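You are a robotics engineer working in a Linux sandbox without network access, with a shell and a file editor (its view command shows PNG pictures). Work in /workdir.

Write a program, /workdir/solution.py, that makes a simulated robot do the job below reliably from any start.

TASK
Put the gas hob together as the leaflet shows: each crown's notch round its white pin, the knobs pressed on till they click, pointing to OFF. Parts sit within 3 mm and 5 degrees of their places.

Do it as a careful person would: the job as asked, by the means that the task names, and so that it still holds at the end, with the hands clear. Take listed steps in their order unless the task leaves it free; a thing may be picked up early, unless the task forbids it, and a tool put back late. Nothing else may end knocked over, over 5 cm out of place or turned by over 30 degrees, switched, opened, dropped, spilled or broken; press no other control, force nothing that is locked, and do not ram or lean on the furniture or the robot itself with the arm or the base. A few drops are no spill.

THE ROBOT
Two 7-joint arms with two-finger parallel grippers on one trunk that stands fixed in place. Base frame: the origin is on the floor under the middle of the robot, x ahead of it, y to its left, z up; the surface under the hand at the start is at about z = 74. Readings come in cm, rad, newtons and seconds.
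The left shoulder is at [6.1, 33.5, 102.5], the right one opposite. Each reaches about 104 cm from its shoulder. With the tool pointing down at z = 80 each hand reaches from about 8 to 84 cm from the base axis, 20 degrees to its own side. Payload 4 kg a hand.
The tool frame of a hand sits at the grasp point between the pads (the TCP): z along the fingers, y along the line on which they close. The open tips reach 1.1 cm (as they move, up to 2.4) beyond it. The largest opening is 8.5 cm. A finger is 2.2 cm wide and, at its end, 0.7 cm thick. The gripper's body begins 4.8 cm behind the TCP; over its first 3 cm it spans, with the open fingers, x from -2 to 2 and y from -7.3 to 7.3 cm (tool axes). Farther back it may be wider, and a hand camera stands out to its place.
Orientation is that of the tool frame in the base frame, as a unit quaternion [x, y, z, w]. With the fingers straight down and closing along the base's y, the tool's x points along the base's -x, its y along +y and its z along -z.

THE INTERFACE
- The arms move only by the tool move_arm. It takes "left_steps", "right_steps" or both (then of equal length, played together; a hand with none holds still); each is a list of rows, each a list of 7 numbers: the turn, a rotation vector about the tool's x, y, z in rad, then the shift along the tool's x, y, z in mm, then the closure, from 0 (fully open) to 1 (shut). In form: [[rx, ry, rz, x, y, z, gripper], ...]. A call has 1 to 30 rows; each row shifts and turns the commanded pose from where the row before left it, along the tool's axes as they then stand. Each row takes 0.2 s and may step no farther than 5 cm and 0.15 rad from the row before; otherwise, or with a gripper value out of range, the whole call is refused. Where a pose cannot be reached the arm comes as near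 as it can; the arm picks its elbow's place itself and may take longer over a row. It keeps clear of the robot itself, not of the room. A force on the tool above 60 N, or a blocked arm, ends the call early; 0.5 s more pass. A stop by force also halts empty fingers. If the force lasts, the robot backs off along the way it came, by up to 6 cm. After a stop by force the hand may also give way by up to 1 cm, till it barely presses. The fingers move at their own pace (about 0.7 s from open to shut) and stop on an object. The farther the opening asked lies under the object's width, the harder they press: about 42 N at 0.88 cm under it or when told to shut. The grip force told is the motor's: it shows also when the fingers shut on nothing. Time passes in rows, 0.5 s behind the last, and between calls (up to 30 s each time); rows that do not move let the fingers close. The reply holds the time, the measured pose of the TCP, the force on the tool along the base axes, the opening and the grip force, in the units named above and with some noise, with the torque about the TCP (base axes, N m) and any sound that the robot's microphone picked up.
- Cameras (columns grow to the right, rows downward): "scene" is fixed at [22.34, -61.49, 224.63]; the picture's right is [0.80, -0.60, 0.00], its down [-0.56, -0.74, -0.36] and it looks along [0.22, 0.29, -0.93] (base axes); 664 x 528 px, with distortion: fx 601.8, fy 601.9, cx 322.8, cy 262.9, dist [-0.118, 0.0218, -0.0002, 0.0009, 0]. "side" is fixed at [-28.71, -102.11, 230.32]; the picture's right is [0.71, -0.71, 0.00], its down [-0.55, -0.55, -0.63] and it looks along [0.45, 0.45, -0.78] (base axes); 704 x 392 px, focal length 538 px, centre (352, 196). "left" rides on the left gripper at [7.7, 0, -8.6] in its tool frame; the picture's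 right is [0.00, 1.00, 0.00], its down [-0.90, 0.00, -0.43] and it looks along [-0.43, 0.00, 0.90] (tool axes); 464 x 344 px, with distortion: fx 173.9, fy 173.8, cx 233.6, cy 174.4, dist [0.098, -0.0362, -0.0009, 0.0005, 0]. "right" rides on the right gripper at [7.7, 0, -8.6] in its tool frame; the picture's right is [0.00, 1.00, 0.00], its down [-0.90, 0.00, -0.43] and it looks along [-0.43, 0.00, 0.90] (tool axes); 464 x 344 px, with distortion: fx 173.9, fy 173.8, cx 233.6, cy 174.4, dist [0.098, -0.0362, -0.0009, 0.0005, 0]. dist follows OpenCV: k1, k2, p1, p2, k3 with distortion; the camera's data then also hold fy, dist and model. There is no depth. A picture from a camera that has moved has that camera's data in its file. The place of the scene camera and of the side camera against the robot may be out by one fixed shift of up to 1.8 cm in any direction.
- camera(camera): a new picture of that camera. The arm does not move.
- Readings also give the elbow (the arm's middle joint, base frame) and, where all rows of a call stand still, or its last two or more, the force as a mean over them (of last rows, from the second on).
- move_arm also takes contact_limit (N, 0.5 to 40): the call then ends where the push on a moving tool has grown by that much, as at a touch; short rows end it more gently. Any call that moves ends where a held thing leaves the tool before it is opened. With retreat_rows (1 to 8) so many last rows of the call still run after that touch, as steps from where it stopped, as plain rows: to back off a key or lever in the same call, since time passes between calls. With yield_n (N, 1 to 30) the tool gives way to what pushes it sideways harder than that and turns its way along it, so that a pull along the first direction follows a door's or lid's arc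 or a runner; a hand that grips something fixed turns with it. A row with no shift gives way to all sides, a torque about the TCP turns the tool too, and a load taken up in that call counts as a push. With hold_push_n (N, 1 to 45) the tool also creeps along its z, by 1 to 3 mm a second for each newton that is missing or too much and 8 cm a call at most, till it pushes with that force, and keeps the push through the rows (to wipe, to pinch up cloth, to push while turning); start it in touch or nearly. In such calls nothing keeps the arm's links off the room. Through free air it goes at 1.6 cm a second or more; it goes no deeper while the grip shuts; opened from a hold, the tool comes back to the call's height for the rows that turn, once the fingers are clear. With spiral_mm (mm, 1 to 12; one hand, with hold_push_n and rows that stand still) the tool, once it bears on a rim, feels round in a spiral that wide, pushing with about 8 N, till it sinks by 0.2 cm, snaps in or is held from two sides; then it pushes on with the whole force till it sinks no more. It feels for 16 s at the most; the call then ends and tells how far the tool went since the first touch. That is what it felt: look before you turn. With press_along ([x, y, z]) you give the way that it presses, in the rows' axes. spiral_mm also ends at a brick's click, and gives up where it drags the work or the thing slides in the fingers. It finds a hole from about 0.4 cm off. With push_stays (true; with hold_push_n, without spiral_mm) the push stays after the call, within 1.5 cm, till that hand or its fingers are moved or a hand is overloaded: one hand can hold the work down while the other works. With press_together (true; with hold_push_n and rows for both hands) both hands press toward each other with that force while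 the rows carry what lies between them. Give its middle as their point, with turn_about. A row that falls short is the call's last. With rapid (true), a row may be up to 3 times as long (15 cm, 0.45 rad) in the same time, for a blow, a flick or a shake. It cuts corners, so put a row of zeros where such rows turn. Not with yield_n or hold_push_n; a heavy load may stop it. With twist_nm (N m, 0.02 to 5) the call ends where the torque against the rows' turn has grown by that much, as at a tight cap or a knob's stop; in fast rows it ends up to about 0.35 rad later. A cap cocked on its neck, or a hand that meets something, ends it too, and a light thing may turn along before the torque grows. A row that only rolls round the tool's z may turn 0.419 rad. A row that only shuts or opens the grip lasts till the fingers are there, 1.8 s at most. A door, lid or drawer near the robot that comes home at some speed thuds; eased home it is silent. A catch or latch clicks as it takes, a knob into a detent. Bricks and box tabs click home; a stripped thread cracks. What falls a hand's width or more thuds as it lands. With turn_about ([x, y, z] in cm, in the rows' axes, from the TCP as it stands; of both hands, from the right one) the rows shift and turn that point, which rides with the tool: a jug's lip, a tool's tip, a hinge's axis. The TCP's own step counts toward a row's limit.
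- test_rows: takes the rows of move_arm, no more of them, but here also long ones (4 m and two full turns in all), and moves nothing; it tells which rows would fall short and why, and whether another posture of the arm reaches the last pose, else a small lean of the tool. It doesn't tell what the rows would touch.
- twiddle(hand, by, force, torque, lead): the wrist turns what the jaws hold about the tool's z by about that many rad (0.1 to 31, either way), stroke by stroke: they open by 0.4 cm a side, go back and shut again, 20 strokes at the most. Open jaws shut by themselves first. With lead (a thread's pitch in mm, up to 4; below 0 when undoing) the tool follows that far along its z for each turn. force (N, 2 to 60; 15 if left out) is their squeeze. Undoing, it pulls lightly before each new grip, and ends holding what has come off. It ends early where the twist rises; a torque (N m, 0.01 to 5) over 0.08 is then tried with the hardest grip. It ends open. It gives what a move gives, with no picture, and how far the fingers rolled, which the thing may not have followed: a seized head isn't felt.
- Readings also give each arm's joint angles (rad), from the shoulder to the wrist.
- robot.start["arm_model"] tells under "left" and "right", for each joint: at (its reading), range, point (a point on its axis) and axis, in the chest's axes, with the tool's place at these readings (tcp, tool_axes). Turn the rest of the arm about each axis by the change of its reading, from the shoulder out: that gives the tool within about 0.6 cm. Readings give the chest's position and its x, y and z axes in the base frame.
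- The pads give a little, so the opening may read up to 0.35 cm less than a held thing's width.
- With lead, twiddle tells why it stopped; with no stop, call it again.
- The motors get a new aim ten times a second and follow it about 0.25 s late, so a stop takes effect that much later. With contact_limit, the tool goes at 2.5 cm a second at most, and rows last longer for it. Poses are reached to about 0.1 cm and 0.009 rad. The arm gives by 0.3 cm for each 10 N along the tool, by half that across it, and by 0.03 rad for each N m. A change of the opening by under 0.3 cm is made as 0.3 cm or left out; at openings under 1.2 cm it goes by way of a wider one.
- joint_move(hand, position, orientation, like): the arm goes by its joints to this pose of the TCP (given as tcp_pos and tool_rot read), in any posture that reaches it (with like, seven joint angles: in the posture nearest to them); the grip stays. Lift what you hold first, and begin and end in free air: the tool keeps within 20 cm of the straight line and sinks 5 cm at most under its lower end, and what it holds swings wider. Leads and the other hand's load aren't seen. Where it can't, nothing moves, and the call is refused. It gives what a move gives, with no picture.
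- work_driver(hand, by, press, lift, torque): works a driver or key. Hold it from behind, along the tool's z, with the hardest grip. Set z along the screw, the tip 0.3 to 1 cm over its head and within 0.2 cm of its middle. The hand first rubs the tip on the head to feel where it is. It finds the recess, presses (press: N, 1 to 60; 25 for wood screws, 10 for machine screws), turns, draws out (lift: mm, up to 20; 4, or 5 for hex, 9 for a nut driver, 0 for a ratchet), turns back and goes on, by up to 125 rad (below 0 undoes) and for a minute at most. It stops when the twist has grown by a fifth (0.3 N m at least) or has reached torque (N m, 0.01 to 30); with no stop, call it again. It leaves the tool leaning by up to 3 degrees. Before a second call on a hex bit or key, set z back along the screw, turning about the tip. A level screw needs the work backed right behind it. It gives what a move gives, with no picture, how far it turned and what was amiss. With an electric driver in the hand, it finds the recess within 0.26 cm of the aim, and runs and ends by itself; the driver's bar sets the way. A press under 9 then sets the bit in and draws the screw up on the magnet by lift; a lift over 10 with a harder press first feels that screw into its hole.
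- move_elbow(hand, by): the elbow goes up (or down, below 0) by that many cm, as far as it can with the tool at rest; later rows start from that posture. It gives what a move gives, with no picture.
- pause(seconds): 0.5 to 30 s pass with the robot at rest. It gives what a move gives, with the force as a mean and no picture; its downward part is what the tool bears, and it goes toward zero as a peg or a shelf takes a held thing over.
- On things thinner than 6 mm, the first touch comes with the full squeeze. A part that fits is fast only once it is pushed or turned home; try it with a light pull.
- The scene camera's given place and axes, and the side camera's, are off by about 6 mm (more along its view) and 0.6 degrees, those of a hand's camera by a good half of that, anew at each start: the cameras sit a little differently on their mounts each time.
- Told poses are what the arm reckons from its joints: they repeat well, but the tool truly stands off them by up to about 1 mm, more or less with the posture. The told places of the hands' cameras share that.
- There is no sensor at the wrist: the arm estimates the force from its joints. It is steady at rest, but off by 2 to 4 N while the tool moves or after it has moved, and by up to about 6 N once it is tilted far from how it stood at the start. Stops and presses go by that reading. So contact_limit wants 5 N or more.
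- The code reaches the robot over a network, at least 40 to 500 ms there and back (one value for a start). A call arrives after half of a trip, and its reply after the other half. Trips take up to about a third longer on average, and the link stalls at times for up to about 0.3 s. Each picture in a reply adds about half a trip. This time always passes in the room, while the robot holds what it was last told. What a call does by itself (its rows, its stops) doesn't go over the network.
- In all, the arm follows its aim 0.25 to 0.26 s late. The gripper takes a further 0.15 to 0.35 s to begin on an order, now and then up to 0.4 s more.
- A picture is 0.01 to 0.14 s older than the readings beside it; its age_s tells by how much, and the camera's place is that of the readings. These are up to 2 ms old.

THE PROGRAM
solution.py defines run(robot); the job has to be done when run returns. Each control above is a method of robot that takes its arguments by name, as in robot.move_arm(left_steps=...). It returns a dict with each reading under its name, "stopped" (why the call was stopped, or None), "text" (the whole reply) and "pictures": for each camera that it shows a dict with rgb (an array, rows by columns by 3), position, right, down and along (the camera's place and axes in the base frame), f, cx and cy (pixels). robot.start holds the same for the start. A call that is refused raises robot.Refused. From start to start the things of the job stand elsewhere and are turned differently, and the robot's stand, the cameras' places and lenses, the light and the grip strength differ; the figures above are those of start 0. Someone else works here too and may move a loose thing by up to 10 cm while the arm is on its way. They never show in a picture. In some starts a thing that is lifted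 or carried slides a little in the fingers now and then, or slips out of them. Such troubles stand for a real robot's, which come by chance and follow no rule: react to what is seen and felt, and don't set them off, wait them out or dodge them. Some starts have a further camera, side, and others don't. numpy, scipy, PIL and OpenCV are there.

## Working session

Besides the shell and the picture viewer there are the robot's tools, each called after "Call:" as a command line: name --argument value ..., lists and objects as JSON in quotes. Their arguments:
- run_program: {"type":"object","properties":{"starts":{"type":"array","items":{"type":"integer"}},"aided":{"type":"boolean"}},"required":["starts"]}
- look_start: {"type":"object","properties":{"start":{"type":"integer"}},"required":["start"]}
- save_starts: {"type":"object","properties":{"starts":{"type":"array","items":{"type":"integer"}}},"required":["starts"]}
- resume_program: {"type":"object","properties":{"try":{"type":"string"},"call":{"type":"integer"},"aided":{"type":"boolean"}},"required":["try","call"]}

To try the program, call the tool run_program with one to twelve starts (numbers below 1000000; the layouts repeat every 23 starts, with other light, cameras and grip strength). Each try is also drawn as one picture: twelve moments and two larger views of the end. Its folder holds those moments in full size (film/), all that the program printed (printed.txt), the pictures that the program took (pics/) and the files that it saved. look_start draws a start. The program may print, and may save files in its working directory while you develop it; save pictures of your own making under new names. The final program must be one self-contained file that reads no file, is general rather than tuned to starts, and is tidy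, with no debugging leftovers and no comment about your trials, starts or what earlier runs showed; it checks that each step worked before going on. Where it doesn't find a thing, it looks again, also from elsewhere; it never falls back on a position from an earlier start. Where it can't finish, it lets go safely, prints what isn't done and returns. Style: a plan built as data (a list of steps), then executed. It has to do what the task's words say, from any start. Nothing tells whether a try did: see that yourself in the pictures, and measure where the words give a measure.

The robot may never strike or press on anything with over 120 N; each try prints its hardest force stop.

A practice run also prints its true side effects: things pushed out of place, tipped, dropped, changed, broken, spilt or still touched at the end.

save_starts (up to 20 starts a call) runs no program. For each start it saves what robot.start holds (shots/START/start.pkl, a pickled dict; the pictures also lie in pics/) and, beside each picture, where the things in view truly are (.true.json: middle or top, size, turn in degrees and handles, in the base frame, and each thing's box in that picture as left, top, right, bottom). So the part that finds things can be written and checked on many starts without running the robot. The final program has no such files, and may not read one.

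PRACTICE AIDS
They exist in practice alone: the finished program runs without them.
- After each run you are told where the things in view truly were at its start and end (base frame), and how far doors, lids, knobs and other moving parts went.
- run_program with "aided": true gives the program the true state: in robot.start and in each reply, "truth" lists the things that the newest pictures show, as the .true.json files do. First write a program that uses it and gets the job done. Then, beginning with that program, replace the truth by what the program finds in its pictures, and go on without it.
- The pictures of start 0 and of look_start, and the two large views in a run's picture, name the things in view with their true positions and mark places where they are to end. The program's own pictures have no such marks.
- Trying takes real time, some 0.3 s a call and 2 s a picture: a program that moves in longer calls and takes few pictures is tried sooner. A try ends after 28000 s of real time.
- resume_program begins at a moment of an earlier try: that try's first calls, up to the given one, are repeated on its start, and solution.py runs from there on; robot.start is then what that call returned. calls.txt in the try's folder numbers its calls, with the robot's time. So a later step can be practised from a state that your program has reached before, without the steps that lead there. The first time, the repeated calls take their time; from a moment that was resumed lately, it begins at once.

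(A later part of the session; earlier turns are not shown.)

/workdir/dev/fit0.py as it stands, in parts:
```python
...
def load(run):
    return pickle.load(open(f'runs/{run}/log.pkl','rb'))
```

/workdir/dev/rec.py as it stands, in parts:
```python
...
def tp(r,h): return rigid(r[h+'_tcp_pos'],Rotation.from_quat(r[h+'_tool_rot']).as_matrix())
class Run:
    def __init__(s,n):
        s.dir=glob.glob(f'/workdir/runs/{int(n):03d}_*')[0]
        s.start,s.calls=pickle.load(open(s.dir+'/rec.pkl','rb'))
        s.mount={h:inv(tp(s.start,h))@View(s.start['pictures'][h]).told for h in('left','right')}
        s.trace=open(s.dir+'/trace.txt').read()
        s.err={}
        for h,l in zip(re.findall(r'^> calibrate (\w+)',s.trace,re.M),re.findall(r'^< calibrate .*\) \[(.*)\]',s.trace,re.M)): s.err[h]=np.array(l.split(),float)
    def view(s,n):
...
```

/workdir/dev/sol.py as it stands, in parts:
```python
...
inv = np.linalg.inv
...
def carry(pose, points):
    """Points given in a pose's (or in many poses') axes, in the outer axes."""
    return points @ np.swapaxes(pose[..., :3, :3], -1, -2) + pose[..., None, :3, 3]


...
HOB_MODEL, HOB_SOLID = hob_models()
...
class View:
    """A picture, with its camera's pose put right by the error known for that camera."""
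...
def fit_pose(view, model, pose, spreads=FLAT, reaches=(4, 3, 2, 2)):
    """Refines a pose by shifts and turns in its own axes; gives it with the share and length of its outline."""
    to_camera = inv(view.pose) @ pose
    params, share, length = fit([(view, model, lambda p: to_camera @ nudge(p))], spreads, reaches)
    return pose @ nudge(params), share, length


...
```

Call:
run_program --starts '[0,10]' --aided true

```text
start 0: the program ran to its end; ended at 625 s after 279 calls; force stops 1, the hardest at 60 N; side effects: hb knob0 on the floor; picture: runs/008_start0/film.png
truly, at the start (base frame, cm): small burner crown middle [49.3, 34.1, 74.8], turned 110.0 degrees; small burner cap middle [55.5, -72.1, 74.7], turned -122.0 degrees; pan support middle [62.6, 10.8, 76.3], turned -78.0 degrees; medium burner crown middle [59.0, 27.3, 74.8], turned -58.0 degrees; medium burner cap middle [67.5, -68.8, 74.7], turned 140.0 degrees; pan support middle [79.3, 11.3, 76.3], turned 0.0 degrees; large burner crown middle [68.2, 24.3, 74.8], turned 153.0 degrees; large burner cap middle [69.2, -45.5, 74.7], turned 32.0 degrees; pan support middle [86.6, -54.4, 76.3], turned 124.0 degrees; knob bezel middle [55.2, -43.0, 74.4], turned -25.0 degrees; knob bezel middle [87.2, -32.6, 74.4], turned -95.0 degrees; knob bezel middle [47.8, 13.1, 74.4], turned -86.0 degrees; hob knob middle [50.0, -59.8, 75.4], turned -85.0 degrees; hob knob middle [63.8, -57.4, 75.4], turned -35.0 degrees; hob knob middle [61.1, -50.2, 75.4], turned 156.0 degrees; gas hob middle [65.0, -20.0, 77.0], turned -90.0 degrees
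truly, at the end (base frame, cm): small burner crown middle [57.1, -14.5, 79.4], turned -88.0 degrees; small burner cap middle [57.1, -14.6, 80.3], turned -42.0 degrees; pan support middle [57.2, -14.5, 80.3], turned -85.0 degrees; medium burner crown middle [72.9, -13.1, 79.4], turned -85.0 degrees; medium burner cap middle [72.9, -13.0, 80.3], turned -171.0 degrees; pan support middle [72.9, -13.0, 80.3], turned 5.0 degrees; large burner crown middle [74.4, -30.0, 79.4], turned -85.0 degrees; large burner cap middle [74.4, -30.1, 80.3], turned 53.0 degrees; pan support middle [74.3, -30.0, 80.3], turned -175.0 degrees; knob bezel middle [56.9, -37.1, 78.4], turned 10.0 degrees; knob bezel middle [60.2, -31.5, 78.4], turned -107.0 degrees; knob bezel middle [55.9, -26.7, 78.4], turned -115.0 degrees; hob knob middle [9.7, -67.3, 1.4], turned -84.0 degrees; hob knob middle [56.6, -32.3, 79.4], turned -57.0 degrees; hob knob middle [55.9, -26.7, 80.4], turned -85.0 degrees
medium crown on the medium burner t=82.0 calls=34
small crown on the small burner t=126.2 calls=51
large crown on the large burner t=193.4 calls=79
medium cap on the medium burner: the right hand was stopped on its way
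medium cap on the medium burner t=245.8 calls=103
small cap on the small burner t=277.2 calls=118
large cap on the large burner t=303.4 calls=132
pan support on the medium burner t=337.8 calls=147
pan support on the small burner t=366.2 calls=162
pan support on the large burner: the right hand was stopped on its way
pan support on the large burner t=424.8 calls=187
bezel on the left spindle t=454.9 calls=201
bezel on the middle spindle t=483.7 calls=215
bezel on the right spindle t=510.2 calls=229
knob on the left spindle: the right hand fell short
knob on the left spindle: the right hand was stopped on its way
knob on the left spindle: the right hand was stopped on its way
knob on the left spindle: the knob is no longer where it was
knob on the left spindle: the knob is no longer where it was
knob on the left spindle: the knob is no longer where it was
Stopped: the knob on the left spindle could not be done.

start 10: the program ran to its end; ended at 591 s after 276 calls; force stops 0; side effects: none; picture: runs/008_start10/film.png
truly, at the start (base frame, cm): small burner crown middle [81.6, 44.7, 74.8], turned -44.0 degrees; small burner cap middle [63.3, -44.5, 74.7], turned -21.0 degrees; pan support middle [55.8, 26.7, 76.3], turned -90.0 degrees; medium burner crown middle [57.5, 47.6, 74.8], turned 148.0 degrees; medium burner cap middle [80.1, -44.8, 74.7], turned 14.0 degrees; pan support middle [70.8, 30.8, 76.3], turned -89.0 degrees; large burner crown middle [71.1, 46.3, 74.8], turned -7.0 degrees; large burner cap middle [73.9, -54.0, 74.7], turned -87.0 degrees; pan support middle [77.4, -28.5, 76.3], turned 71.0 degrees; knob bezel middle [54.9, -26.9, 74.4], turned -100.0 degrees; knob bezel middle [47.1, -25.5, 74.4], turned 61.0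 degrees; knob bezel middle [55.0, 39.3, 74.4], turned 103.0 degrees; hob knob middle [50.7, -48.4, 75.4], turned -143.0 degrees; hob knob middle [53.0, -34.7, 75.4], turned -103.0 degrees; hob knob middle [62.1, -32.6, 75.4], turned -69.0 degrees; gas hob middle [65.0, 0.0, 77.0], turned -90.0 degrees
truly, at the end (base frame, cm): small burner crown middle [57.2, 8.4, 79.4], turned -90.0 degrees; small burner cap middle [57.3, 8.5, 80.3], turned 40.0 degrees; pan support middle [57.4, 8.5, 80.3], turned -90.0 degrees; medium burner crown middle [73.0, 8.6, 79.4], turned -90.0 degrees; medium burner cap middle [73.0, 8.5, 80.3], turned 60.0 degrees; pan support middle [73.2, 8.6, 80.3], turned -90.0 degrees; large burner crown middle [73.1, -8.5, 79.4], turned -89.0 degrees; large burner cap middle [73.0, -8.5, 80.3], turned -57.0 degrees; pan support middle [72.9, -8.4, 80.3], turned 90.0 degrees; knob bezel middle [55.0, -14.0, 78.4], turned -86.0 degrees; knob bezel middle [58.9, -8.8, 78.4], turned 79.0 degrees; knob bezel middle [55.0, -3.5, 78.4], turned 69.0 degrees; hob knob middle [53.9, -7.0, 79.7], turned -18.0 degrees; hob knob middle [55.4, -10.1, 79.4], turned 101.0 degrees; hob knob middle [55.0, -3.6, 80.4], turned -90.0 degrees
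medium crown on the medium burner t=90.4 calls=36
small crown on the small burner t=119.4 calls=51
large crown on the large burner t=148.8 calls=65
medium cap on the medium burner t=183.3 calls=80
small cap on the small burner t=212.3 calls=94
large cap on the large burner t=240.4 calls=108
pan support on the medium burner t=270.4 calls=123
pan support on the small burner t=294.4 calls=137
pan support on the large burner t=324.3 calls=152
bezel on the left spindle t=357.3 calls=167
bezel on the middle spindle t=389.9 calls=182
bezel on the right spindle t=416.4 calls=196
knob on the left spindle: the right hand fell short
knob on the left spindle: the right hand was stopped on its way
knob on the left spindle: the right hand fell short
knob on the left spindle: no knob is to be found
knob on the left spindle: no knob is to be found
knob on the left spindle: no knob is to be found
Stopped: the knob on the left spindle could not be done.
```

```bash
cd /workdir; sed -n '/^> do knob on the left/,$p' runs/008_start10/trace.txt | head -32 | cut -c1-420; echo; grep -B3 -A1 "^! " runs/008_start0/trace.txt | head -60 | cut -c1-420
```

```text
> do knob on the left spindle
> locate knob
  #197 move_arm right n=8  t 419.1 [56.8, -32.74, 82.66] F [3.3, 1.5, 2.3] op 8.48 0.1 q [-0.0, 0.6, -0.01, 1.88, 0.0, 0.42, -0.01]  
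  #198 camera right pic 58
> take_in view [ 62.149 -32.715] 16
< take_in [<knob [ 53.07 -34.75  73.97] yaw -12.5 tilt 0.0 s 0.99>, <knob [ 62.13 -32.7   73.97] yaw 21.3 tilt 0.0 s 0.91>]  cpu 0.2
< locate <knob [ 62.13 -32.7   73.97] yaw 21.3 tilt 0.0 s 0.91> truth [62.1, -32.6, 75.4] yaw -69.0 tilt 0 ERR [ 0.03 -0.1   0.02] dyaw 0.3 cpu 0.2
> choose <knob [ 62.13 -32.7   73.97] yaw 21.3 tilt 0.0 s 0.91> knob on the left spindle
< choose <right cost 0.04 final True w 0.96 lean 0 pick [ 62.1 -32.7  78.1] yaw 21 put [55.  -3.7 83. ] yaw 0>  cpu 0.1
> pick <knob [ 62.13 -32.7   73.97] yaw 21.3 tilt 0.0 s 0.91> <right cost 0.04 final True w 0.96 lean 0 pick [ 62.1 -32.7  78.1] yaw 21 put [55.  -3.7 83. ] yaw 0>
  #199 move_arm right n=8  t 422.0 [62.06, -32.61, 81.77] F [0.5, 0.4, 2.4] op 8.48 0.1 q [-0.06, 0.83, -0.11, 1.38, 0.1, 0.95, 0.3]  
  #200 camera right pic 59
  #201 move_arm right n=1  t 424.3 [62.06, -32.61, 81.79] F [0.4, 0.4, 2.5] op 2.4 0.1 q [-0.06, 0.82, -0.11, 1.38, 0.1, 0.95, 0.3]  
  #202 move_arm right n=13 {'contact_limit': 8.0} t 427.6 [62.07, -32.74, 78.0] F [1.8, 0.1, 2.1] op 2.4 0.0 q [-0.05, 0.88, -0.1, 1.41, 0.11, 0.86, 0.29]  
  #203 move_arm right n=1  t 429.2 [62.08, -32.74, 78.04] F [3.0, 0.2, 2.4] op 1.19 48.6 q [-0.05, 0.88, -0.1, 1.41, 0.11, 0.86, 0.29]  
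< pick   cpu 0.1
> put <right cost 0.04 final True w 0.96 lean 0 pick [ 62.1 -32.7  78.1] yaw 21 put [55.  -3.7 83. ] yaw 0> knob on the left spindle
  #204 move_arm right n=19  t 433.7 [55.14, -3.62, 84.79] F [2.2, -0.5, 1.0] op 1.19 48.7 q [0.54, 0.8, -0.0, 1.31, 0.01, 1.03, -0.54]  
> regard right
  #205 camera right pic 60
< regard ([65.04 -0.05 78.  ] yaw 0.11) held <knob [55.22 -3.67 80.68] yaw -0.1 tilt 0.6 s 0.82> in hand [0.025 0.    4.094] truth [55.2, -3.6, 82.2] yaw -90.0 tilt 0 ERR [ 0.02 -0.07 -0.07] dyaw -0.1 cpu 0.1
  #206 move_arm right n=10 {'contact_limit': 6.0} t 437.2 [54.99, -3.64, 83.12] F [1.3, 0.0, 3.1] op 1.19 48.5 q [0.53, 0.83, -0.0, 1.32, 0.0, 1.01, -0.53] stopped in row 10 (right hand): the force on the tool changed by as much as was asked; the commanded pose now lies on the row's line, as far along as the tool got stopped in row 10 (right hand): the force on the tool changed by as much as was asked; the commanded 
  #207 move_arm right n=10 {'hold_push_n': 45.0} t 439.9 [54.97, -3.62, 83.01] F [-12.7, -10.2, 44.2] op 1.19 49.0 q [0.53, 0.83, -0.0, 1.32, 0.0, 1.0, -0.53]  heard: snap
  #208 move_arm right n=1  t 442.1 [54.97, -3.63, 83.0] F [1.2, -0.8, 1.7] op 2.35 0.0 q [0.54, 0.82, -0.0, 1.33, 0.0, 0.99, -0.54]  
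  #209 move_arm right n=5  t 443.8 [54.98, -3.6, 83.35] F [0.4, -1.6, -0.1] op 2.35 0.1 q [0.54, 0.82, -0.0, 1.32, 0.0, 1.0, -0.54]  
! put: the right hand fell short
> locate knob
  #210 move_arm right n=13  t 447.2 [47.91, -36.15, 82.63] F [1.7, 2.5, 4.7] op 8.53 0.1 q [-0.33, 0.49, -0.24, 2.14, 0.06, 0.3, 0.33]  
  #211 camera right pic 61
> take_in view [ 53.066 -34.75 ] 16
< take_in [<knob [ 50.76 -48.51  73.97] yaw -53.6 tilt 0.0 s 0.98>, <knob [ 53.06 -34.74  73.97] yaw -12.0 tilt 0.0 s 0.91>]  cpu 0.1
< locate <knob [ 53.06 -34.74  73.97] yaw -12.0 tilt 0.0 s 0.91> truth [53.0, -34.7, 75.4] yaw -103.0 tilt 0 ERR [ 0.06 -0.04  0.02] dyaw 1.0 cpu 0.2

< pick   cpu 0.1
> put <right cost 0.21 final True w 5.3 lean 10 pick [ 67.4 -68.8  76.5] yaw -31 put [ 72.8 -11.6  82.1] yaw 15> medium cap on the medium burner
  #87 move_arm right n=29  t 209.3 [67.35, -68.69, 83.11] F [2.5, 1.4, 1.1] op 4.05 0.8 q [-0.58, 1.03, -0.15, 0.89, 0.15, 1.04, -0.09] stopped in row 5 (right hand): the held thing left the tool; the commanded pose is now the measured one stopped in row 5 (right hand): the held thing left the tool; the commanded pose is now the measured one
! put: the right hand was stopped on its way
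> locate medium cap
--
< pick   cpu 0.1
> put <right cost 2.20 final True w 0.64 lean 30 pick [ 84.5 -51.4  80. ] yaw -56 put [ 69.3 -28.6  84. ] yaw 0> pan support on the large burner
  #171 move_arm right n=24  t 387.1 [84.53, -51.41, 86.49] F [4.3, -0.8, 0.1] op 0.0 29.8 q [0.04, 1.21, 0.53, 0.55, -0.1, 1.09, -0.87] stopped in row 5 (right hand): the held thing left the tool; the commanded pose is now the measured one stopped in row 5 (right hand): the held thing left the tool; the commanded pose is now the measured one
! put: the right hand was stopped on its way
> locate pan support
--
  #240 move_arm right n=10 {'hold_push_n': 45.0} t 536.5 [54.89, -23.6, 83.0] F [-10.5, -2.0, 43.6] op 1.21 41.7 q [0.28, 0.69, 0.14, 1.63, -0.12, 0.84, -0.08]  heard: snap
  #241 move_arm right n=1  t 538.7 [54.88, -23.61, 83.0] F [3.3, 0.6, 0.7] op 2.36 0.1 q [0.28, 0.68, 0.14, 1.63, -0.12, 0.84, -0.08]  
  #242 move_arm right n=5  t 540.5 [54.9, -23.61, 83.68] F [3.3, 0.5, 0.6] op 2.36 0.0 q [0.28, 0.67, 0.14, 1.62, -0.12, 0.85, -0.09]  
! put: the right hand fell short
> locate knob
--
< pick   cpu 0.1
> put <right cost 0.19 final True w 0.96 lean 0 pick [ 63.9 -57.4  78. ] yaw 55 put [ 55.  -23.7  82.9] yaw 0> knob on the left spindle
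  #250 move_arm right n=21  t 560.8 [55.82, -26.21, 86.72] F [3.3, 2.1, 0.2] op 0.0 30.5 q [0.27, 0.63, 0.14, 1.6, -0.01, 0.91, -0.16] stopped in row 21 (right hand): the force on the tool passed its limit at 60 N (the readings are from after the stop); the commanded pose is now the measured one stops so far: 1, the hardest at 60 N | stopped in row 21 (right hand): the force on the tool passed its limit at 60 N (the 
! put: the right hand was stopped on its way
> locate knob
--
< pick   cpu 0.1
> put <right cost 0.04 final True w 0.96 lean 0 pick [ 50.  -59.9  78. ] yaw 6 put [ 55.  -23.7  82.9] yaw 0> knob on the left spindle
  #258 move_arm right n=22  t 581.2 [54.31, -28.47, 85.28] F [2.7, -4.6, 1.3] op 1.24 41.6 q [0.21, 0.66, 0.07, 1.6, 0.1, 0.94, -0.18] stopped in row 22 (right hand): the arm was blocked; the commanded pose is now the measured one stops so far: 2, the hardest at 60 N | stopped in row 22 (right hand): the arm was blocked; the commanded pose is now the measured one
! put: the right hand was stopped on its way
> locate knob
--
  #264 camera right pic 76
> take_in view [ 56.038 -26.737] 16
< take_in [<knob [ 56.57 -32.45  77.91] yaw 33.0 tilt 0.0 s 0.84>]  cpu 0.3
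! pick: the knob is no longer where it was
> locate knob
--
  #270 camera right pic 79
> take_in view [ 56.052 -26.766] 16
< take_in [<knob [ 56.55 -32.41  77.91] yaw 32.8 tilt 0.0 s 0.84>]  cpu 0.3
! pick: the knob is no longer where it was
> locate knob
--
  #278 camera right pic 83
> take_in view [ 56.049 -26.743] 16
< take_in [<knob [ 56.57 -32.44  77.91] yaw 32.8 tilt 0.0 s 0.84>]  cpu 0.3
! pick: the knob is no longer where it was
! do: the knob on the left spindle could not be done
  #279 move_arm right n=21  t 625.3 [21.54, -57.85, 103.82] F [3.7, -0.5, 0.3] op 8.52 0.0 q [-0.48, -0.03, 0.53, 1.92, 0.01, 1.25, 1.0]  stops so far: 2, the hardest at 60 N
```

```bash
cd /workdir; sed -i 's/^        s.dir=glob.glob.*/        s.dir=glob.glob(f"\/workdir\/runs\/{int(n):03d}_start{st}")[0]/; s/def __init__(s,n):/def __init__(s,n,st="*"):/' dev/rec.py; cat > dev/t1.py <<'E'
from rec import *
R=Run(8,10)
for n in (206,207,208,209,210):
    name,kw,r=R.calls[n-1]
    print(n,np.round(kw['right_steps'],2).tolist() if n==209 else '',{k:v for k,v in kw.items() if 'steps' not in k})
    print('\n'.join(l for l in r['text'].split('\n') if not l.startswith(('left','chest'))),list(r.keys()) if n==207 else '')
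E
python3 dev/t1.py; for s in 0 10; do grep -E "^< (regard|put)" runs/008_start$s/trace.txt | cut -c1-250 | sed 's/in hand.*truth/truth/; s/< regard ([^)]*)//; s/cpu.*//'; done
```

```text
206  {'contact_limit': 6.0}
t: 437.2
right_tcp_pos: [54.99, -3.64, 83.12]
right_tool_rot: [1.0, 0.002, -0.004, 0.001]
right_wrist_force: [1.3, 0.0, 3.1]
right_moment: [-0.11, 0.16, 0.06]
right_opening: 1.19
right_grip_force: 48.5
right_joint angles: [0.534, 0.826, -0.005, 1.316, 0.002, 1.007, -0.534]
right_elbow: [32.91, -17.79, 131.0]
right joints allow a turn about the tool's z of: [3.142, -4.189]
stopped in row 10 (right hand): the force on the tool changed by as much as was asked; the commanded pose now lies on the row's line, as far along as the tool got 
207  {'hold_push_n': 45.0, 'press_along': [0.00800383191952969, -0.0019839583368749256, 0.999966000713985]}
t: 439.9
right_tcp_pos: [54.97, -3.62, 83.01]
right_tool_rot: [1.0, 0.003, -0.001, 0.0]
right_wrist_force: [-12.7, -10.2, 44.2]
right_mean force: [-9.94, -8.1, 35.45]
right_moment: [-0.14, 0.38, 0.06]
right_opening: 1.19
right_grip_force: 49.0
right_joint angles: [0.534, 0.826, -0.005, 1.323, 0.003, 0.995, -0.534]
right_elbow: [32.9, -17.71, 131.01]
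right joints allow a turn about the tool's z of: [3.142, -4.189]
heard: snap ['stopped', 'text', 't', 'left_tcp_pos', 'left_tool_rot', 'left_wrist_force', 'left_mean force', 'left_moment', 'left_opening', 'left_grip_force', 'left_joint angles', 'left_elbow', 'right_tcp_pos', 'right_tool_rot', 'right_wrist_force', 'right_mean force', 'right_moment', 'right_opening', 'right_grip_force', 'right_joint angles', 'right_elbow', "right joints allow a turn about the tool's z of", 'chest position', 'chest axes', 'heard', 'truth', 'pictures']
208  {}
t: 442.1
right_tcp_pos: [54.97, -3.63, 83.0]
right_tool_rot: [1.0, 0.003, 0.0, 0.0]
right_wrist_force: [1.2, -0.8, 1.7]
right_mean force: [0.97, -0.92, 1.86]
right_moment: [0.03, 0.11, 0.05]
right_opening: 2.35
right_grip_force: 0.0
right_joint angles: [0.536, 0.822, -0.003, 1.328, 0.003, 0.993, -0.536]
right_elbow: [32.79, -17.7, 131.1]
right joints allow a turn about the tool's z of: [3.142, -4.189] 
209 [[0.0, 0.0, 0.0, 0.0, 0.0, -5.0, 0.72], [0.0, 0.0, 0.0, 0.0, 0.0, -10.0, 0.72], [0.0, 0.0, 0.0, 0.0, 0.0, -10.0, 0.72], [0.0, 0.0, 0.0, 0.0, 0.0, -5.0, 0.72], [0.0, 0.0, 0.0, 0.0, 0.0, 0.0, 0.72]] {}
t: 443.8
right_tcp_pos: [54.98, -3.6, 83.35]
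right_tool_rot: [1.0, 0.003, -0.002, 0.001]
right_wrist_force: [0.4, -1.6, -0.1]
right_moment: [0.15, 0.01, -0.05]
right_opening: 2.35
right_grip_force: 0.1
right_joint angles: [0.538, 0.819, -0.003, 1.321, 0.003, 1.005, -0.536]
right_elbow: [32.68, -17.71, 131.2]
right joints allow a turn about the tool's z of: [3.142, -4.189] 
210  {}
t: 447.2
right_tcp_pos: [47.91, -36.15, 82.63]
right_tool_rot: [0.984, 0.128, 0.122, -0.017]
right_wrist_force: [1.7, 2.5, 4.7]
right_moment: [-0.42, 0.48, 0.02]
right_opening: 8.53
right_grip_force: 0.1
right_joint angles: [-0.332, 0.494, -0.241, 2.136, 0.063, 0.295, 0.333]
right_elbow: [24.5, -40.01, 139.6]
right joints allow a turn about the tool's z of: [4.538, -3.84] 
 held <medium crown [ 73.14 -11.52  80.72] yaw -179.6 tilt 0.7 s 0.81> truth [73.2, -11.5, 81.6] yaw -90.0 tilt 0 ERR [-0.06 -0.02 -0.08] dyaw 0.4 
< put <medium crown [ 73.01 -11.51  78.52] yaw 179.9 tilt 0.4 s 1.00> truth [73.1, -11.5, 79.4] yaw -90.0 tilt 0 ERR [-0.1  -0.01 -0.08] dyaw -0.1 
 held <small crown [ 57.27 -11.62  80.55] yaw -179.9 tilt 0.3 s 0.78> truth [57.0, -11.7, 81.4] yaw -93.0 tilt 3 ERR [ 0.27  0.08 -0.05] dyaw 3.1 
< put <small crown [ 57.48 -11.4   78.61] yaw -179.8 tilt 0.4 s 1.00> truth [57.1, -11.5, 79.4] yaw -93.0 tilt 0 ERR [0.38 0.09 0.01] dyaw 3.2 
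 held <large crown [48.74  2.72 75.4 ] yaw -45.2 tilt 0.3 s 0.71> truth [49.0, 2.8, 76.3] yaw 45.0 tilt 0 ERR [-0.26 -0.08 -0.1 ] dyaw -0.2 
< put <large crown [49.15  3.03 73.9 ] yaw -44.9 tilt 0.2 s 1.00> truth [49.2, 2.9, 74.8] yaw 45.0 tilt 0 ERR [-0.06  0.13 -0.1 ] dyaw 0.1 
 held <large crown [ 72.89 -28.67  80.69] yaw 180.0 tilt 0.4 s 0.70> truth [72.9, -28.7, 81.6] yaw -90.0 tilt 0 ERR [-0.01  0.03 -0.11] dyaw -0.0 
< put <large crown [ 72.98 -28.49  78.52] yaw 179.9 tilt 0.2 s 1.00> truth [73.0, -28.5, 79.4] yaw -90.0 tilt 0 ERR [-0.02  0.01 -0.08] dyaw -0.1 
 held <medium cap [ 73.25 -11.71  80.89] yaw 15.0 tilt 0.9 s 0.70> truth [73.2, -11.7, 80.9] yaw -177.0 tilt 7 ERR [ 0.06 -0.02  0.69] dyaw  
< put <medium cap [ 73.   -11.5   80.29] yaw 15.0 tilt 0.3 s 1.00> truth [73.1, -11.5, 80.3] yaw -176.0 tilt 0 ERR [-0.1  -0.01  0.69] dyaw  
 held <small cap [ 57.16 -11.59  80.85] yaw 30.2 tilt 0.6 s 0.80> truth [57.1, -11.5, 81.7] yaw -47.0 tilt 0 ERR [ 0.06 -0.09 -0.15] dyaw  
< put <small cap [ 57.16 -11.55  79.71] yaw 30.2 tilt 0.3 s 1.00> truth [57.2, -11.5, 80.3] yaw -48.0 tilt 0 ERR [-0.04 -0.05  0.11] dyaw  
 held <large cap [ 73.04 -28.58  80.76] yaw -0.2 tilt 1.1 s 0.79> truth [73.1, -28.6, 81.5] yaw 47.0 tilt 0 ERR [-0.06  0.03 -0.04] dyaw  
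< put <large cap [ 73.01 -28.5   79.6 ] yaw 0.2 tilt 0.5 s 1.00> truth [73.0, -28.5, 80.3] yaw 47.0 tilt 0 ERR [ 0.  0. -0.] dyaw  
 held <pan support [ 72.72 -11.94  78.99] yaw 179.6 tilt 0.5 s 0.90> truth [72.9, -11.6, 81.5] yaw 0.0 tilt 0 ERR [-0.16 -0.33 -0.21] dyaw -0.4 
< put <pan support [ 73.07 -11.37  77.84] yaw -180.0 tilt 0.1 s 1.00> truth [73.1, -11.4, 80.3] yaw 0.0 tilt 0 ERR [-0.03  0.03 -0.16] dyaw 0.0 
 held <pan support [ 57.16 -11.96  79.01] yaw -180.0 tilt 0.6 s 0.89> truth [57.3, -11.6, 81.4] yaw -90.0 tilt 0 ERR [-0.15 -0.35 -0.09] dyaw 0.0 
< put <pan support [ 57.23 -11.41  77.87] yaw 180.0 tilt 0.2 s 1.00> truth [57.4, -11.4, 80.3] yaw -90.0 tilt 0 ERR [-0.17 -0.02 -0.13] dyaw -0.0 
 held <pan support [ 73.06 -28.57  79.14] yaw 179.8 tilt 0.5 s 0.89> truth [73.0, -28.5, 81.5] yaw 180.0 tilt 0 ERR [ 0.06 -0.08 -0.06] dyaw -0.2 
< put <pan support [ 73.04 -28.52  77.89] yaw -179.8 tilt 0.2 s 1.00> truth [73.0, -28.5, 80.3] yaw -180.0 tilt 0 ERR [ 0.03 -0.02 -0.11] dyaw 0.2 
 held <bezel [ 55.03 -23.66  80.72] yaw 15.3 tilt 0.8 s 0.83> truth [55.0, -23.6, 81.2] yaw -120.0 tilt 0 ERR [ 0.03 -0.06 -0.03] dyaw  
< put <bezel [ 54.96 -23.62  77.92] yaw 14.7 tilt 0.3 s 1.00> truth [55.0, -23.6, 78.4] yaw -120.0 tilt 0 ERR [-0.05 -0.02 -0.03] dyaw  
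 held <bezel [ 58.79 -28.93  80.78] yaw -14.8 tilt 0.8 s 0.80> truth [58.8, -28.9, 81.3] yaw -112.0 tilt 0 ERR [-0.01 -0.03 -0.07] dyaw  
< put <bezel [ 58.83 -28.85  77.9 ] yaw -15.3 tilt 0.2 s 1.00> truth [58.8, -28.8, 78.4] yaw -113.0 tilt 0 ERR [ 0.03 -0.05 -0.05] dyaw  
 held <bezel [ 55.07 -34.09  80.66] yaw -0.3 tilt 0.5 s 0.83> truth [55.0, -34.0, 81.1] yaw 5.0 tilt 0 ERR [ 0.07 -0.09  0.01] dyaw  
< put <bezel [ 54.98 -34.02  77.93] yaw 0.1 tilt 0.4 s 1.00> truth [55.0, -34.0, 78.4] yaw 4.0 tilt 0 ERR [-0.02 -0.02 -0.02] dyaw  
 held <knob [ 55.08 -23.71  80.6 ] yaw -0.4 tilt 0.8 s 0.86> truth [55.1, -23.6, 82.1] yaw -90.0 tilt 1 ERR [-0.01 -0.1  -0.05] dyaw -0.4 
 held <medium crown [72.88  8.16 80.7 ] yaw 180.0 tilt 0.2 s 0.51> truth [72.9, 8.3, 81.6] yaw -90.0 tilt 0 ERR [-0.02 -0.14 -0.1 ] dyaw -0.0 
< put <medium crown [73.17  8.63 78.57] yaw 180.0 tilt 0.1 s 1.00> truth [73.0, 8.6, 79.4] yaw -90.0 tilt 0 ERR [ 0.17  0.03 -0.03] dyaw -0.0 
 held <small crown [56.75  8.36 80.72] yaw 179.7 tilt 0.6 s 0.71> truth [57.1, 8.4, 81.6] yaw -90.0 tilt 0 ERR [-0.35 -0.03 -0.08] dyaw -0.3 
< put <small crown [57.16  8.46 78.53] yaw -179.7 tilt 0.1 s 1.00> truth [57.2, 8.4, 79.4] yaw -90.0 tilt 0 ERR [-0.04  0.06 -0.07] dyaw 0.3 
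 held <large crown [72.7  -8.72 80.37] yaw 179.9 tilt 0.3 s 0.67> truth [73.0, -8.7, 81.2] yaw -90.0 tilt 0 ERR [-0.3  -0.02 -0.03] dyaw -0.1 
< put <large crown [73.11 -8.51 78.88] yaw -180.0 tilt 0.3 s 1.00> truth [73.1, -8.5, 79.4] yaw -89.0 tilt 0 ERR [ 0.01 -0.02  0.28] dyaw -1.0 
 held <medium cap [73.    8.4  80.79] yaw 29.9 tilt 0.5 s 0.61> truth [72.9, 8.4, 81.6] yaw 59.0 tilt 1 ERR [ 0.1   0.   -0.11] dyaw  
< put <medium cap [72.99  8.53 79.52] yaw 30.4 tilt 0.3 s 1.00> truth [73.0, 8.5, 80.3] yaw 60.0 tilt 0 ERR [-0.01  0.02 -0.08] dyaw  
 held <small cap [57.07  8.4  80.94] yaw 45.1 tilt 0.4 s 0.69> truth [57.0, 8.5, 81.7] yaw 40.0 tilt 0 ERR [ 0.07 -0.1  -0.06] dyaw  
< put <small cap [57.24  8.44 79.76] yaw 45.1 tilt 0.6 s 1.00> truth [57.3, 8.5, 80.3] yaw 40.0 tilt 0 ERR [-0.05 -0.06  0.16] dyaw  
 held <large cap [73.01 -8.67 80.84] yaw 14.9 tilt 0.5 s 0.72> truth [73.0, -8.6, 81.6] yaw -57.0 tilt 0 ERR [ 0.01 -0.07 -0.06] dyaw  
< put <large cap [73.02 -8.49 79.67] yaw 15.5 tilt 0.4 s 1.00> truth [73.0, -8.5, 80.3] yaw -57.0 tilt 0 ERR [0.02 0.   0.07] dyaw  
 held <pan support [72.84  8.13 79.09] yaw -179.8 tilt 0.2 s 0.83> truth [73.1, 8.4, 81.5] yaw -90.0 tilt 0 ERR [-0.26 -0.26 -0.11] dyaw 0.2 
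< put <pan support [73.12  8.61 77.95] yaw -179.8 tilt 0.2 s 1.00> truth [73.2, 8.6, 80.3] yaw -90.0 tilt 0 ERR [-0.08 -0.   -0.05] dyaw 0.2 
 held <pan support [57.1   8.21 79.1 ] yaw -0.1 tilt 0.6 s 0.84> truth [57.3, 8.4, 81.5] yaw -90.0 tilt 0 ERR [-0.21 -0.18 -0.1 ] dyaw -0.1 
< put <pan support [57.29  8.47 77.93] yaw 0.0 tilt 0.4 s 1.00> truth [57.4, 8.5, 80.3] yaw -90.0 tilt 0 ERR [-0.09 -0.03 -0.07] dyaw 0.0 
 held <pan support [73.11 -8.69 79.12] yaw 179.9 tilt 0.0 s 0.71> truth [72.9, -8.6, 81.5] yaw 90.0 tilt 0 ERR [ 0.21 -0.09 -0.08] dyaw -0.1 
< put <pan support [72.98 -8.47 77.89] yaw -179.8 tilt 0.1 s 1.00> truth [72.9, -8.4, 80.3] yaw 90.0 tilt 0 ERR [ 0.08 -0.06 -0.11] dyaw 0.2 
 held <bezel [54.81 -3.82 80.71] yaw -30.1 tilt 0.0 s 0.63> truth [55.1, -3.7, 81.2] yaw 60.0 tilt 0 ERR [-0.3  -0.12 -0.04] dyaw  
< put <bezel [55.07 -3.58 78.49] yaw -30.2 tilt 0.3 s 1.00> truth [55.0, -3.6, 78.4] yaw 61.0 tilt 0 ERR [0.07 0.02 0.54] dyaw  
 held <bezel [58.96 -9.03 80.64] yaw 30.2 tilt 0.5 s 0.65> truth [58.9, -9.0, 81.1] yaw 78.0 tilt 0 ERR [ 0.07 -0.03 -0.01] dyaw  
< put <bezel [58.81 -8.78 77.96] yaw 30.1 tilt 0.3 s 1.00> truth [58.8, -8.8, 78.4] yaw 77.0 tilt 0 ERR [0.01 0.03 0.01] dyaw  
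 held <bezel [ 55.11 -14.07  80.72] yaw 15.2 tilt 0.0 s 0.76> truth [55.0, -14.0, 81.2] yaw -86.0 tilt 0 ERR [ 0.11 -0.06 -0.03] dyaw  
< put <bezel [ 55.03 -14.02  77.97] yaw 15.2 tilt 0.2 s 1.00> truth [55.0, -14.0, 78.4] yaw -86.0 tilt 0 ERR [ 0.03 -0.02  0.02] dyaw  
 held <knob [55.22 -3.67 80.68] yaw -0.1 tilt 0.6 s 0.82> truth [55.2, -3.6, 82.2] yaw -90.0 tilt 0 ERR [ 0.02 -0.07 -0.07] dyaw -0.1 
 held <knob [54.99 -5.96 80.94] yaw -0.5 tilt 2.6 s 0.70> truth [54.9, -5.8, 82.4] yaw -91.0 tilt 3 ERR [ 0.11 -0.1  -0.01] dyaw 0.5 
 held <knob [55.5  -4.   81.73] yaw -0.1 tilt 0.5 s 0.46> truth [55.4, -3.9, 83.3] yaw -90.0 tilt 0 ERR [ 0.09 -0.08 -0.12] dyaw -0.1 
```

```bash
cd /workdir; cat > dev/t1.py <<'E'
from rec import *
for st in (0,10):
  R=Run(8,st)
  for h in('left','right'):
    ms=[]
    for n,(name,kw,r) in enumerate(R.calls):
        if name=='camera' and kw['camera']==h and R.calls[n+1:] and R.calls[n+1][0]=='move_arm' and len(R.calls[n+1][1].get(h+'_steps',[]))==1:
            m=inv(tp(R.calls[n+1][2],h))@View(r['pictures'][h]).told
            ms.append([*m[:3,3],*Rotation.from_matrix(m[:3,:3]@R.mount[h][:3,:3].T).as_rotvec()])
    print(st,h,'start',R.mount[h][:3,3],'later',np.mean(ms,0),np.std(ms,0),R.err[h])
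for s in range(0,23,2):
    d=pickle.load(open(f'shots/{s}/start.pkl','rb'))
    print(s,[(inv(tp(d,h))@View(d['pictures'][h]).told)[:3,3] for h in('left','right')],(inv(tp(d,'left'))@View(d['pictures']['left']).told)[:3,2],d['chest position'])
E
python3 dev/t1.py
```

```text
0 left start [ 7.71 -0.18 -8.6 ] later [ 7.598  0.14  -8.568 -0.001 -0.002 -0.001] [0.04  0.034 0.01  0.001 0.    0.001] [-0.302 -0.048  0.743 -0.001 -0.    -0.001]
0 right start [ 7.633 -0.02  -8.605] later [ 7.696 -0.001 -8.573 -0.001 -0.003  0.001] [0.024 0.022 0.025 0.001 0.001 0.003] [-0.475 -0.057 -0.325  0.002 -0.001  0.003]
10 left start [ 7.803 -0.08  -8.576] later [ 7.611  0.068 -8.583 -0.003  0.001  0.001] [0.094 0.045 0.026 0.001 0.001 0.001] [ 0.339 -0.06   0.733 -0.01  -0.004 -0.001]
10 right start [ 7.69 -0.01 -8.6 ] later [ 7.702  0.011 -8.584 -0.003  0.002 -0.001] [0.014 0.018 0.021 0.001 0.001 0.   ] [-0.032 -0.178  0.081  0.002 -0.006 -0.003]
0 [array([ 7.71, -0.18, -8.6 ]), array([ 7.633, -0.02 , -8.605])] [-0.429 -0.001  0.903] [-0.0, 0.01, 102.49]
2 [array([ 7.76 ,  0.114, -8.61 ]), array([ 7.67, -0.01, -8.59])] [-0.431 -0.001  0.902] [-0.0, 0.0, 102.48]
4 [array([ 7.7  , -0.157, -8.58 ]), array([ 7.7 , -0.01, -8.59])] [-0.431  0.001  0.902] [0.0, 0.01, 102.47]
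6 [array([ 7.66 ,  0.155, -8.58 ]), array([ 7.74 ,  0.007, -8.57 ])] [-0.429  0.     0.903] [0.01, -0.01, 102.47]
8 [array([ 7.73, -0.12, -8.57]), array([ 7.67 , -0.007, -8.6  ])] [-0.429 -0.     0.903] [0.0, -0.0, 102.48]
10 [array([ 7.803, -0.08 , -8.576]), array([ 7.69, -0.01, -8.6 ])] [-0.431 -0.002  0.902] [0.0, -0.0, 102.47]
12 [array([ 7.82 , -0.063, -8.59 ]), array([ 7.69, -0.04, -8.6 ])] [-0.431  0.     0.902] [-0.0, -0.01, 102.46]
14 [array([ 7.69,  0.13, -8.57]), array([ 7.713, -0.008, -8.605])] [-0.429  0.001  0.903] [0.01, 0.02, 102.49]
16 [array([ 7.57, -0.15, -8.59]), array([ 7.677,  0.012, -8.635])] [-0.429 -0.002  0.903] [-0.0, 0.0, 102.46]
18 [array([ 7.85, -0.07, -8.58]), array([ 7.653, -0.02 , -8.605])] [-0.431 -0.     0.902] [0.02, -0.01, 102.48]
20 [array([ 7.54,  0.08, -8.6 ]), array([ 7.71,  0.01, -8.6 ])] [-0.429  0.001  0.903] [0.01, 0.01, 102.46]
22 [array([ 7.573, -0.035, -8.585]), array([ 7.703,  0.008, -8.616])] [-0.43   0.001  0.903] [-0.01, -0.0, 102.48]
```

```bash
cd /workdir; cat > dev/t1.py <<'E'
from rec import *
M=np.array([7.69,0,-8.59])
for st in (0,10):
  R=Run(8,st)
  for h in('left','right'):
    print(st,h,'start',R.start['pictures'][h]['position']-carry(tp(R.start,h),M[None])[0])
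    for n,(name,kw,r) in enumerate(R.calls):
        if name=='camera' and kw['camera']==h and (h=='left' or n<60):
            v=R.view(n+1);T=tp(R.calls[n-1][2],h)
            d=v.told[:3,3]-carry(T,M[None])[0]
            nx=R.calls[n+1];d2=v.told[:3,3]-carry(tp(nx[2],h),M[None])[0] if nx[0]=='move_arm' and len(nx[1].get(h+'_steps',[]))==1 else ''
            hp,s,l=fit_pose(v,HOB_MODEL,v.hob,(0.3,0.3,0.1,1e-3,1e-3,0.01),(4,3,2,2)) if v.hob is not None else (0,0,0)
            print('  ',n+1,T[:3,3].round(),d.round(2),np.round(d2,2) if len(d2) else '',('hob',(hp-v.hob)[:3,3].round(2)) if s>0.6 and l>300 else '')
print(r.keys(),[c[2] for c in R.calls if c[0]=='camera'][3]['text'])
E
python3 dev/t1.py
```

```text
0 left start [-0.02 -0.18  0.01]
   5 [ 58. -13.  89.] [-0.04 -0.15 -0.01]  ('hob', array([-0.03, -0.18, -0.11]))
   7 [ 55. -11.  89.] [-0.01 -0.17 -0.03]  ('hob', array([-0.06, -0.18, -0.13]))
   9 [ 62. -17.  89.] [-0.06 -0.14 -0.05]  ('hob', array([-0.05, -0.19, -0.1 ]))
   11 [ 58. -13.  89.] [-0.06 -0.16 -0.01]  ('hob', array([-0.07, -0.2 , -0.13]))
   39 [50. 34. 81.] [-0.04 -0.16  0.02] [-0.05 -0.16 -0.01] 
   46 [ 57. -12.  83.] [-0.03 -0.18 -0.  ]  ('hob', array([-0.05, -0.16, -0.07]))
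   51 [53. -8. 86.] [-0.03 -0.15 -0.01]  ('hob', array([-0.09, -0.21, -0.1 ]))
   53 [63. 24. 81.] [-0.03 -0.17  0.02]  
   55 [68. 25. 81.] [-0.03 -0.22  0.03] [-0.04 -0.16 -0.02] 
   61 [49.  3. 78.] [ 0.02 -0.19  0.  ]  
   66 [44.  6. 81.] [-0.01 -0.14  0.01]  Traceback (most recent call last):
  File "/workdir/dev/t1.py", line 9, in <module>
    v=R.view(n+1);T=tp(R.calls[n-1][2],h)
  File "/workdir/dev/rec.py", line 24, in view
    k=K[NM.get(x['name'],x['name'].replace(' burner',''))]
      ~^^^^^^^^^^^^^^^^^^^^^^^^^^^^^^^^^^^^^^^^^^^^^^^^^^^
KeyError: 'leaflet'
```

```bash
cd /workdir; sed -i "s/            k=K\[NM.get/            if x['name']=='leaflet': v.leaflet=x;continue\n            k=K[NM.get/" dev/rec.py; python3 dev/t1.py | sed 's/array//' | awk 'NR>11'; python3 - <<'E'
import sys; sys.path.insert(0,'dev')
from rec import *
R=Run(8,0)
print([x for c in R.calls for x in (c[2].get('truth') or []) if x['name']=='leaflet'][:1])
print([x for x in R.calls[2][2]['truth']][:1])
E
```

```text
   66 [44.  6. 81.] [-0.01 -0.14  0.01]  
   137 [76. 11. 82.] [-0.01 -0.14  0.01] [-0.02 -0.18 -0.04] 
   142 [ 69. -12.  85.] [-0.04 -0.14  0.05]  ('hob', ([-0.05, -0.21, -0.08]))
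   147 [67. -8. 91.] [-0.05 -0.2  -0.03]  ('hob', ([-0.04, -0.22, -0.08]))
   149 [58. 12. 88.] [-0.03 -0.2  -0.03]  
   151 [60. 10. 82.] [-0.04 -0.18  0.03] [-0.04 -0.18 -0.01] 
   157 [ 54. -12.  85.] [-0.02 -0.18  0.05]  ('hob', ([-0.05, -0.21, -0.08]))
   162 [53. -8. 92.] [-0.01 -0.16 -0.  ]  
0 right start [ 0.057 -0.02   0.015]
   14 [ 55. -21.  89.] [ 0.   -0.04  0.  ]  ('hob', ([ 0.02, -0.  , -0.08]))
   16 [ 53. -22.  89.] [ 0.02 -0.    0.01]  ('hob', ([ 0.01, -0.02, -0.04]))
   18 [ 61. -20.  89.] [-0.01 -0.02 -0.  ]  ('hob', ([ 0.02, -0.02, -0.05]))
   20 [ 55. -21.  89.] [0.04 0.01 0.  ]  ('hob', ([ 0.01,  0.01, -0.08]))
   22 [55. 24. 81.] [ 0.02 -0.01  0.05]  
   24 [59. 27. 82.] [-0.   -0.01 -0.01] [ 0.02 -0.01  0.03] 
   29 [ 73. -12.  83.] [0.02 0.02 0.  ]  ('hob', ([ 0.01, -0.03, -0.04]))
   34 [ 68. -13.  86.] [ 0.02  0.06 -0.01]  ('hob', ([ 0.03, -0.01, -0.05]))
   36 [47. 30. 81.] [-0.02 -0.01  0.02]  
10 left start [-0.113 -0.08  -0.015]
   5 [57.  6. 89.] [-0.12 -0.07  0.02]  ('hob', ([-0.01, -0.13, -0.01]))
   7 [54.  8. 89.] [-0.1  -0.08 -0.01]  ('hob', ([-0.03, -0.11, -0.05]))
   9 [62.  4. 89.] [-0.11 -0.1  -0.02]  ('hob', ([-0.01, -0.12, -0.03]))
   11 [57.  7. 89.] [-0.15 -0.09 -0.02]  ('hob', ([-0.02, -0.12, -0.01]))
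   23 [52. 46. 81.] [-0.16 -0.08 -0.02]  
   25 [58. 48. 82.] [-0.1  -0.1   0.02] [-0.12 -0.1  -0.  ] 
   31 [73.  8. 83.] [-0.12 -0.09  0.  ]  ('hob', ([-0.02, -0.15, -0.  ]))
   36 [68. 10. 86.] [-0.11 -0.06 -0.04]  ('hob', ([-0.02, -0.1 , -0.03]))
   38 [77. 44. 81.] [-0.12 -0.1  -0.  ]  
   40 [81. 45. 82.] [-0.1  -0.09 -0.01] [-0.1  -0.1  -0.05] 
   45 [57.  9. 83.] [-0.11 -0.06  0.01]  ('hob', ([-0.03, -0.1 , -0.01]))
   51 [52. 11. 86.] [-0.09 -0.06 -0.  ]  ('hob', ([-0.02, -0.11, -0.06]))
   53 [66. 45. 82.] [-0.12 -0.11  0.01]  
   55 [71. 46. 82.] [-0.09 -0.08 -0.02] [-0.08 -0.07  0.01] 
   60 [73. -8. 83.] [-0.14 -0.08 -0.01]  ('hob', ([-0.07, -0.13, -0.01]))
   65 [68. -6. 86.] [-0.14 -0.13 -0.04]  ('hob', ([-0.03, -0.15, -0.  ]))
   111 [65. 31. 88.] [-0.14 -0.08 -0.01]  ('hob', ([ 0.02, -0.13, -0.01]))
   113 [68. 31. 82.] [-0.14 -0.12 -0.01] [-0.12 -0.12 -0.02] 
   118 [70.  8. 85.] [-0.14 -0.11 -0.02]  ('hob', ([-0.04, -0.15,  0.  ]))
   123 [68. 10. 92.] [-0.11 -0.06 -0.03]  ('hob', ([ 0.  , -0.11, -0.02]))
   125 [51. 27. 88.] [-0.13 -0.09  0.  ]  ('hob', ([ 0.05, -0.09, -0.01]))
   127 [59. 27. 82.] [-0.14 -0.08  0.02] [-0.12 -0.08 -0.04] 
   132 [60.  8. 85.] [-0.09 -0.06 -0.03]  ('hob', ([-0.03, -0.13, -0.01]))
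   137 [52. 11. 92.] [-0.12 -0.07  0.04]  ('hob', ([ 0.02, -0.09,  0.  ]))
   155 [50. 41. 81.] [-0.11 -0.11 -0.01]  
   157 [55. 39. 82.] [-0.11 -0.09 -0.01] [-0.11 -0.11 -0.03] 
   162 [55. -4. 83.] [-0.1  -0.08  0.  ]  
   167 [50. -1. 85.] [-0.08 -0.08 -0.  ]  ('hob', ([-0.03, -0.11, -0.01]))
   169 [ 45. -21.  81.] [-0.09 -0.06  0.03]  
10 right start [ 0.   -0.01  0.01]
   14 [57. -2. 89.] [-0.    0.01  0.01]  ('hob', ([ 0.06, -0.05, -0.02]))
   16 [55. -4. 89.] [ 0.01 -0.03  0.02]  ('hob', ([ 0.07, -0.05, -0.02]))
   18 [62.  1. 89.] [0.   0.   0.01]  ('hob', ([ 0.06, -0.05, -0.01]))
   20 [57. -2. 89.] [ 0.   -0.05 -0.02]  ('hob', ([ 0.05, -0.05, -0.03]))
dict_keys(['stopped', 'text', 't', 'left_tcp_pos', 'left_tool_rot', 'left_wrist_force', 'left_moment', 'left_opening', 'left_grip_force', 'left_joint angles', 'left_elbow', 'right_tcp_pos', 'right_tool_rot', 'right_wrist_force', 'right_moment', 'right_opening', 'right_grip_force', 'right_joint angles', 'right_elbow', "right joints allow a turn about the tool's z of", 'chest position', 'chest axes', 'stops so far', 'truth', 'pictures']) taken
[{'name': 'leaflet', 'centre': [102.0, -11.0, 87.3], 'size': [42.0, 19.3, 26.5], 'yaw': -94.0, 'tilt': 0, 'foot_top_z': [74.0, 100.5]}]
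[{'name': 'small burner crown', 'centre': [49.3, 34.1, 74.8], 'size': [4.6, 4.6, 1.6], 'yaw': 110.0, 'tilt': 0, 'foot_top_z': [74.0, 75.6]}]
```

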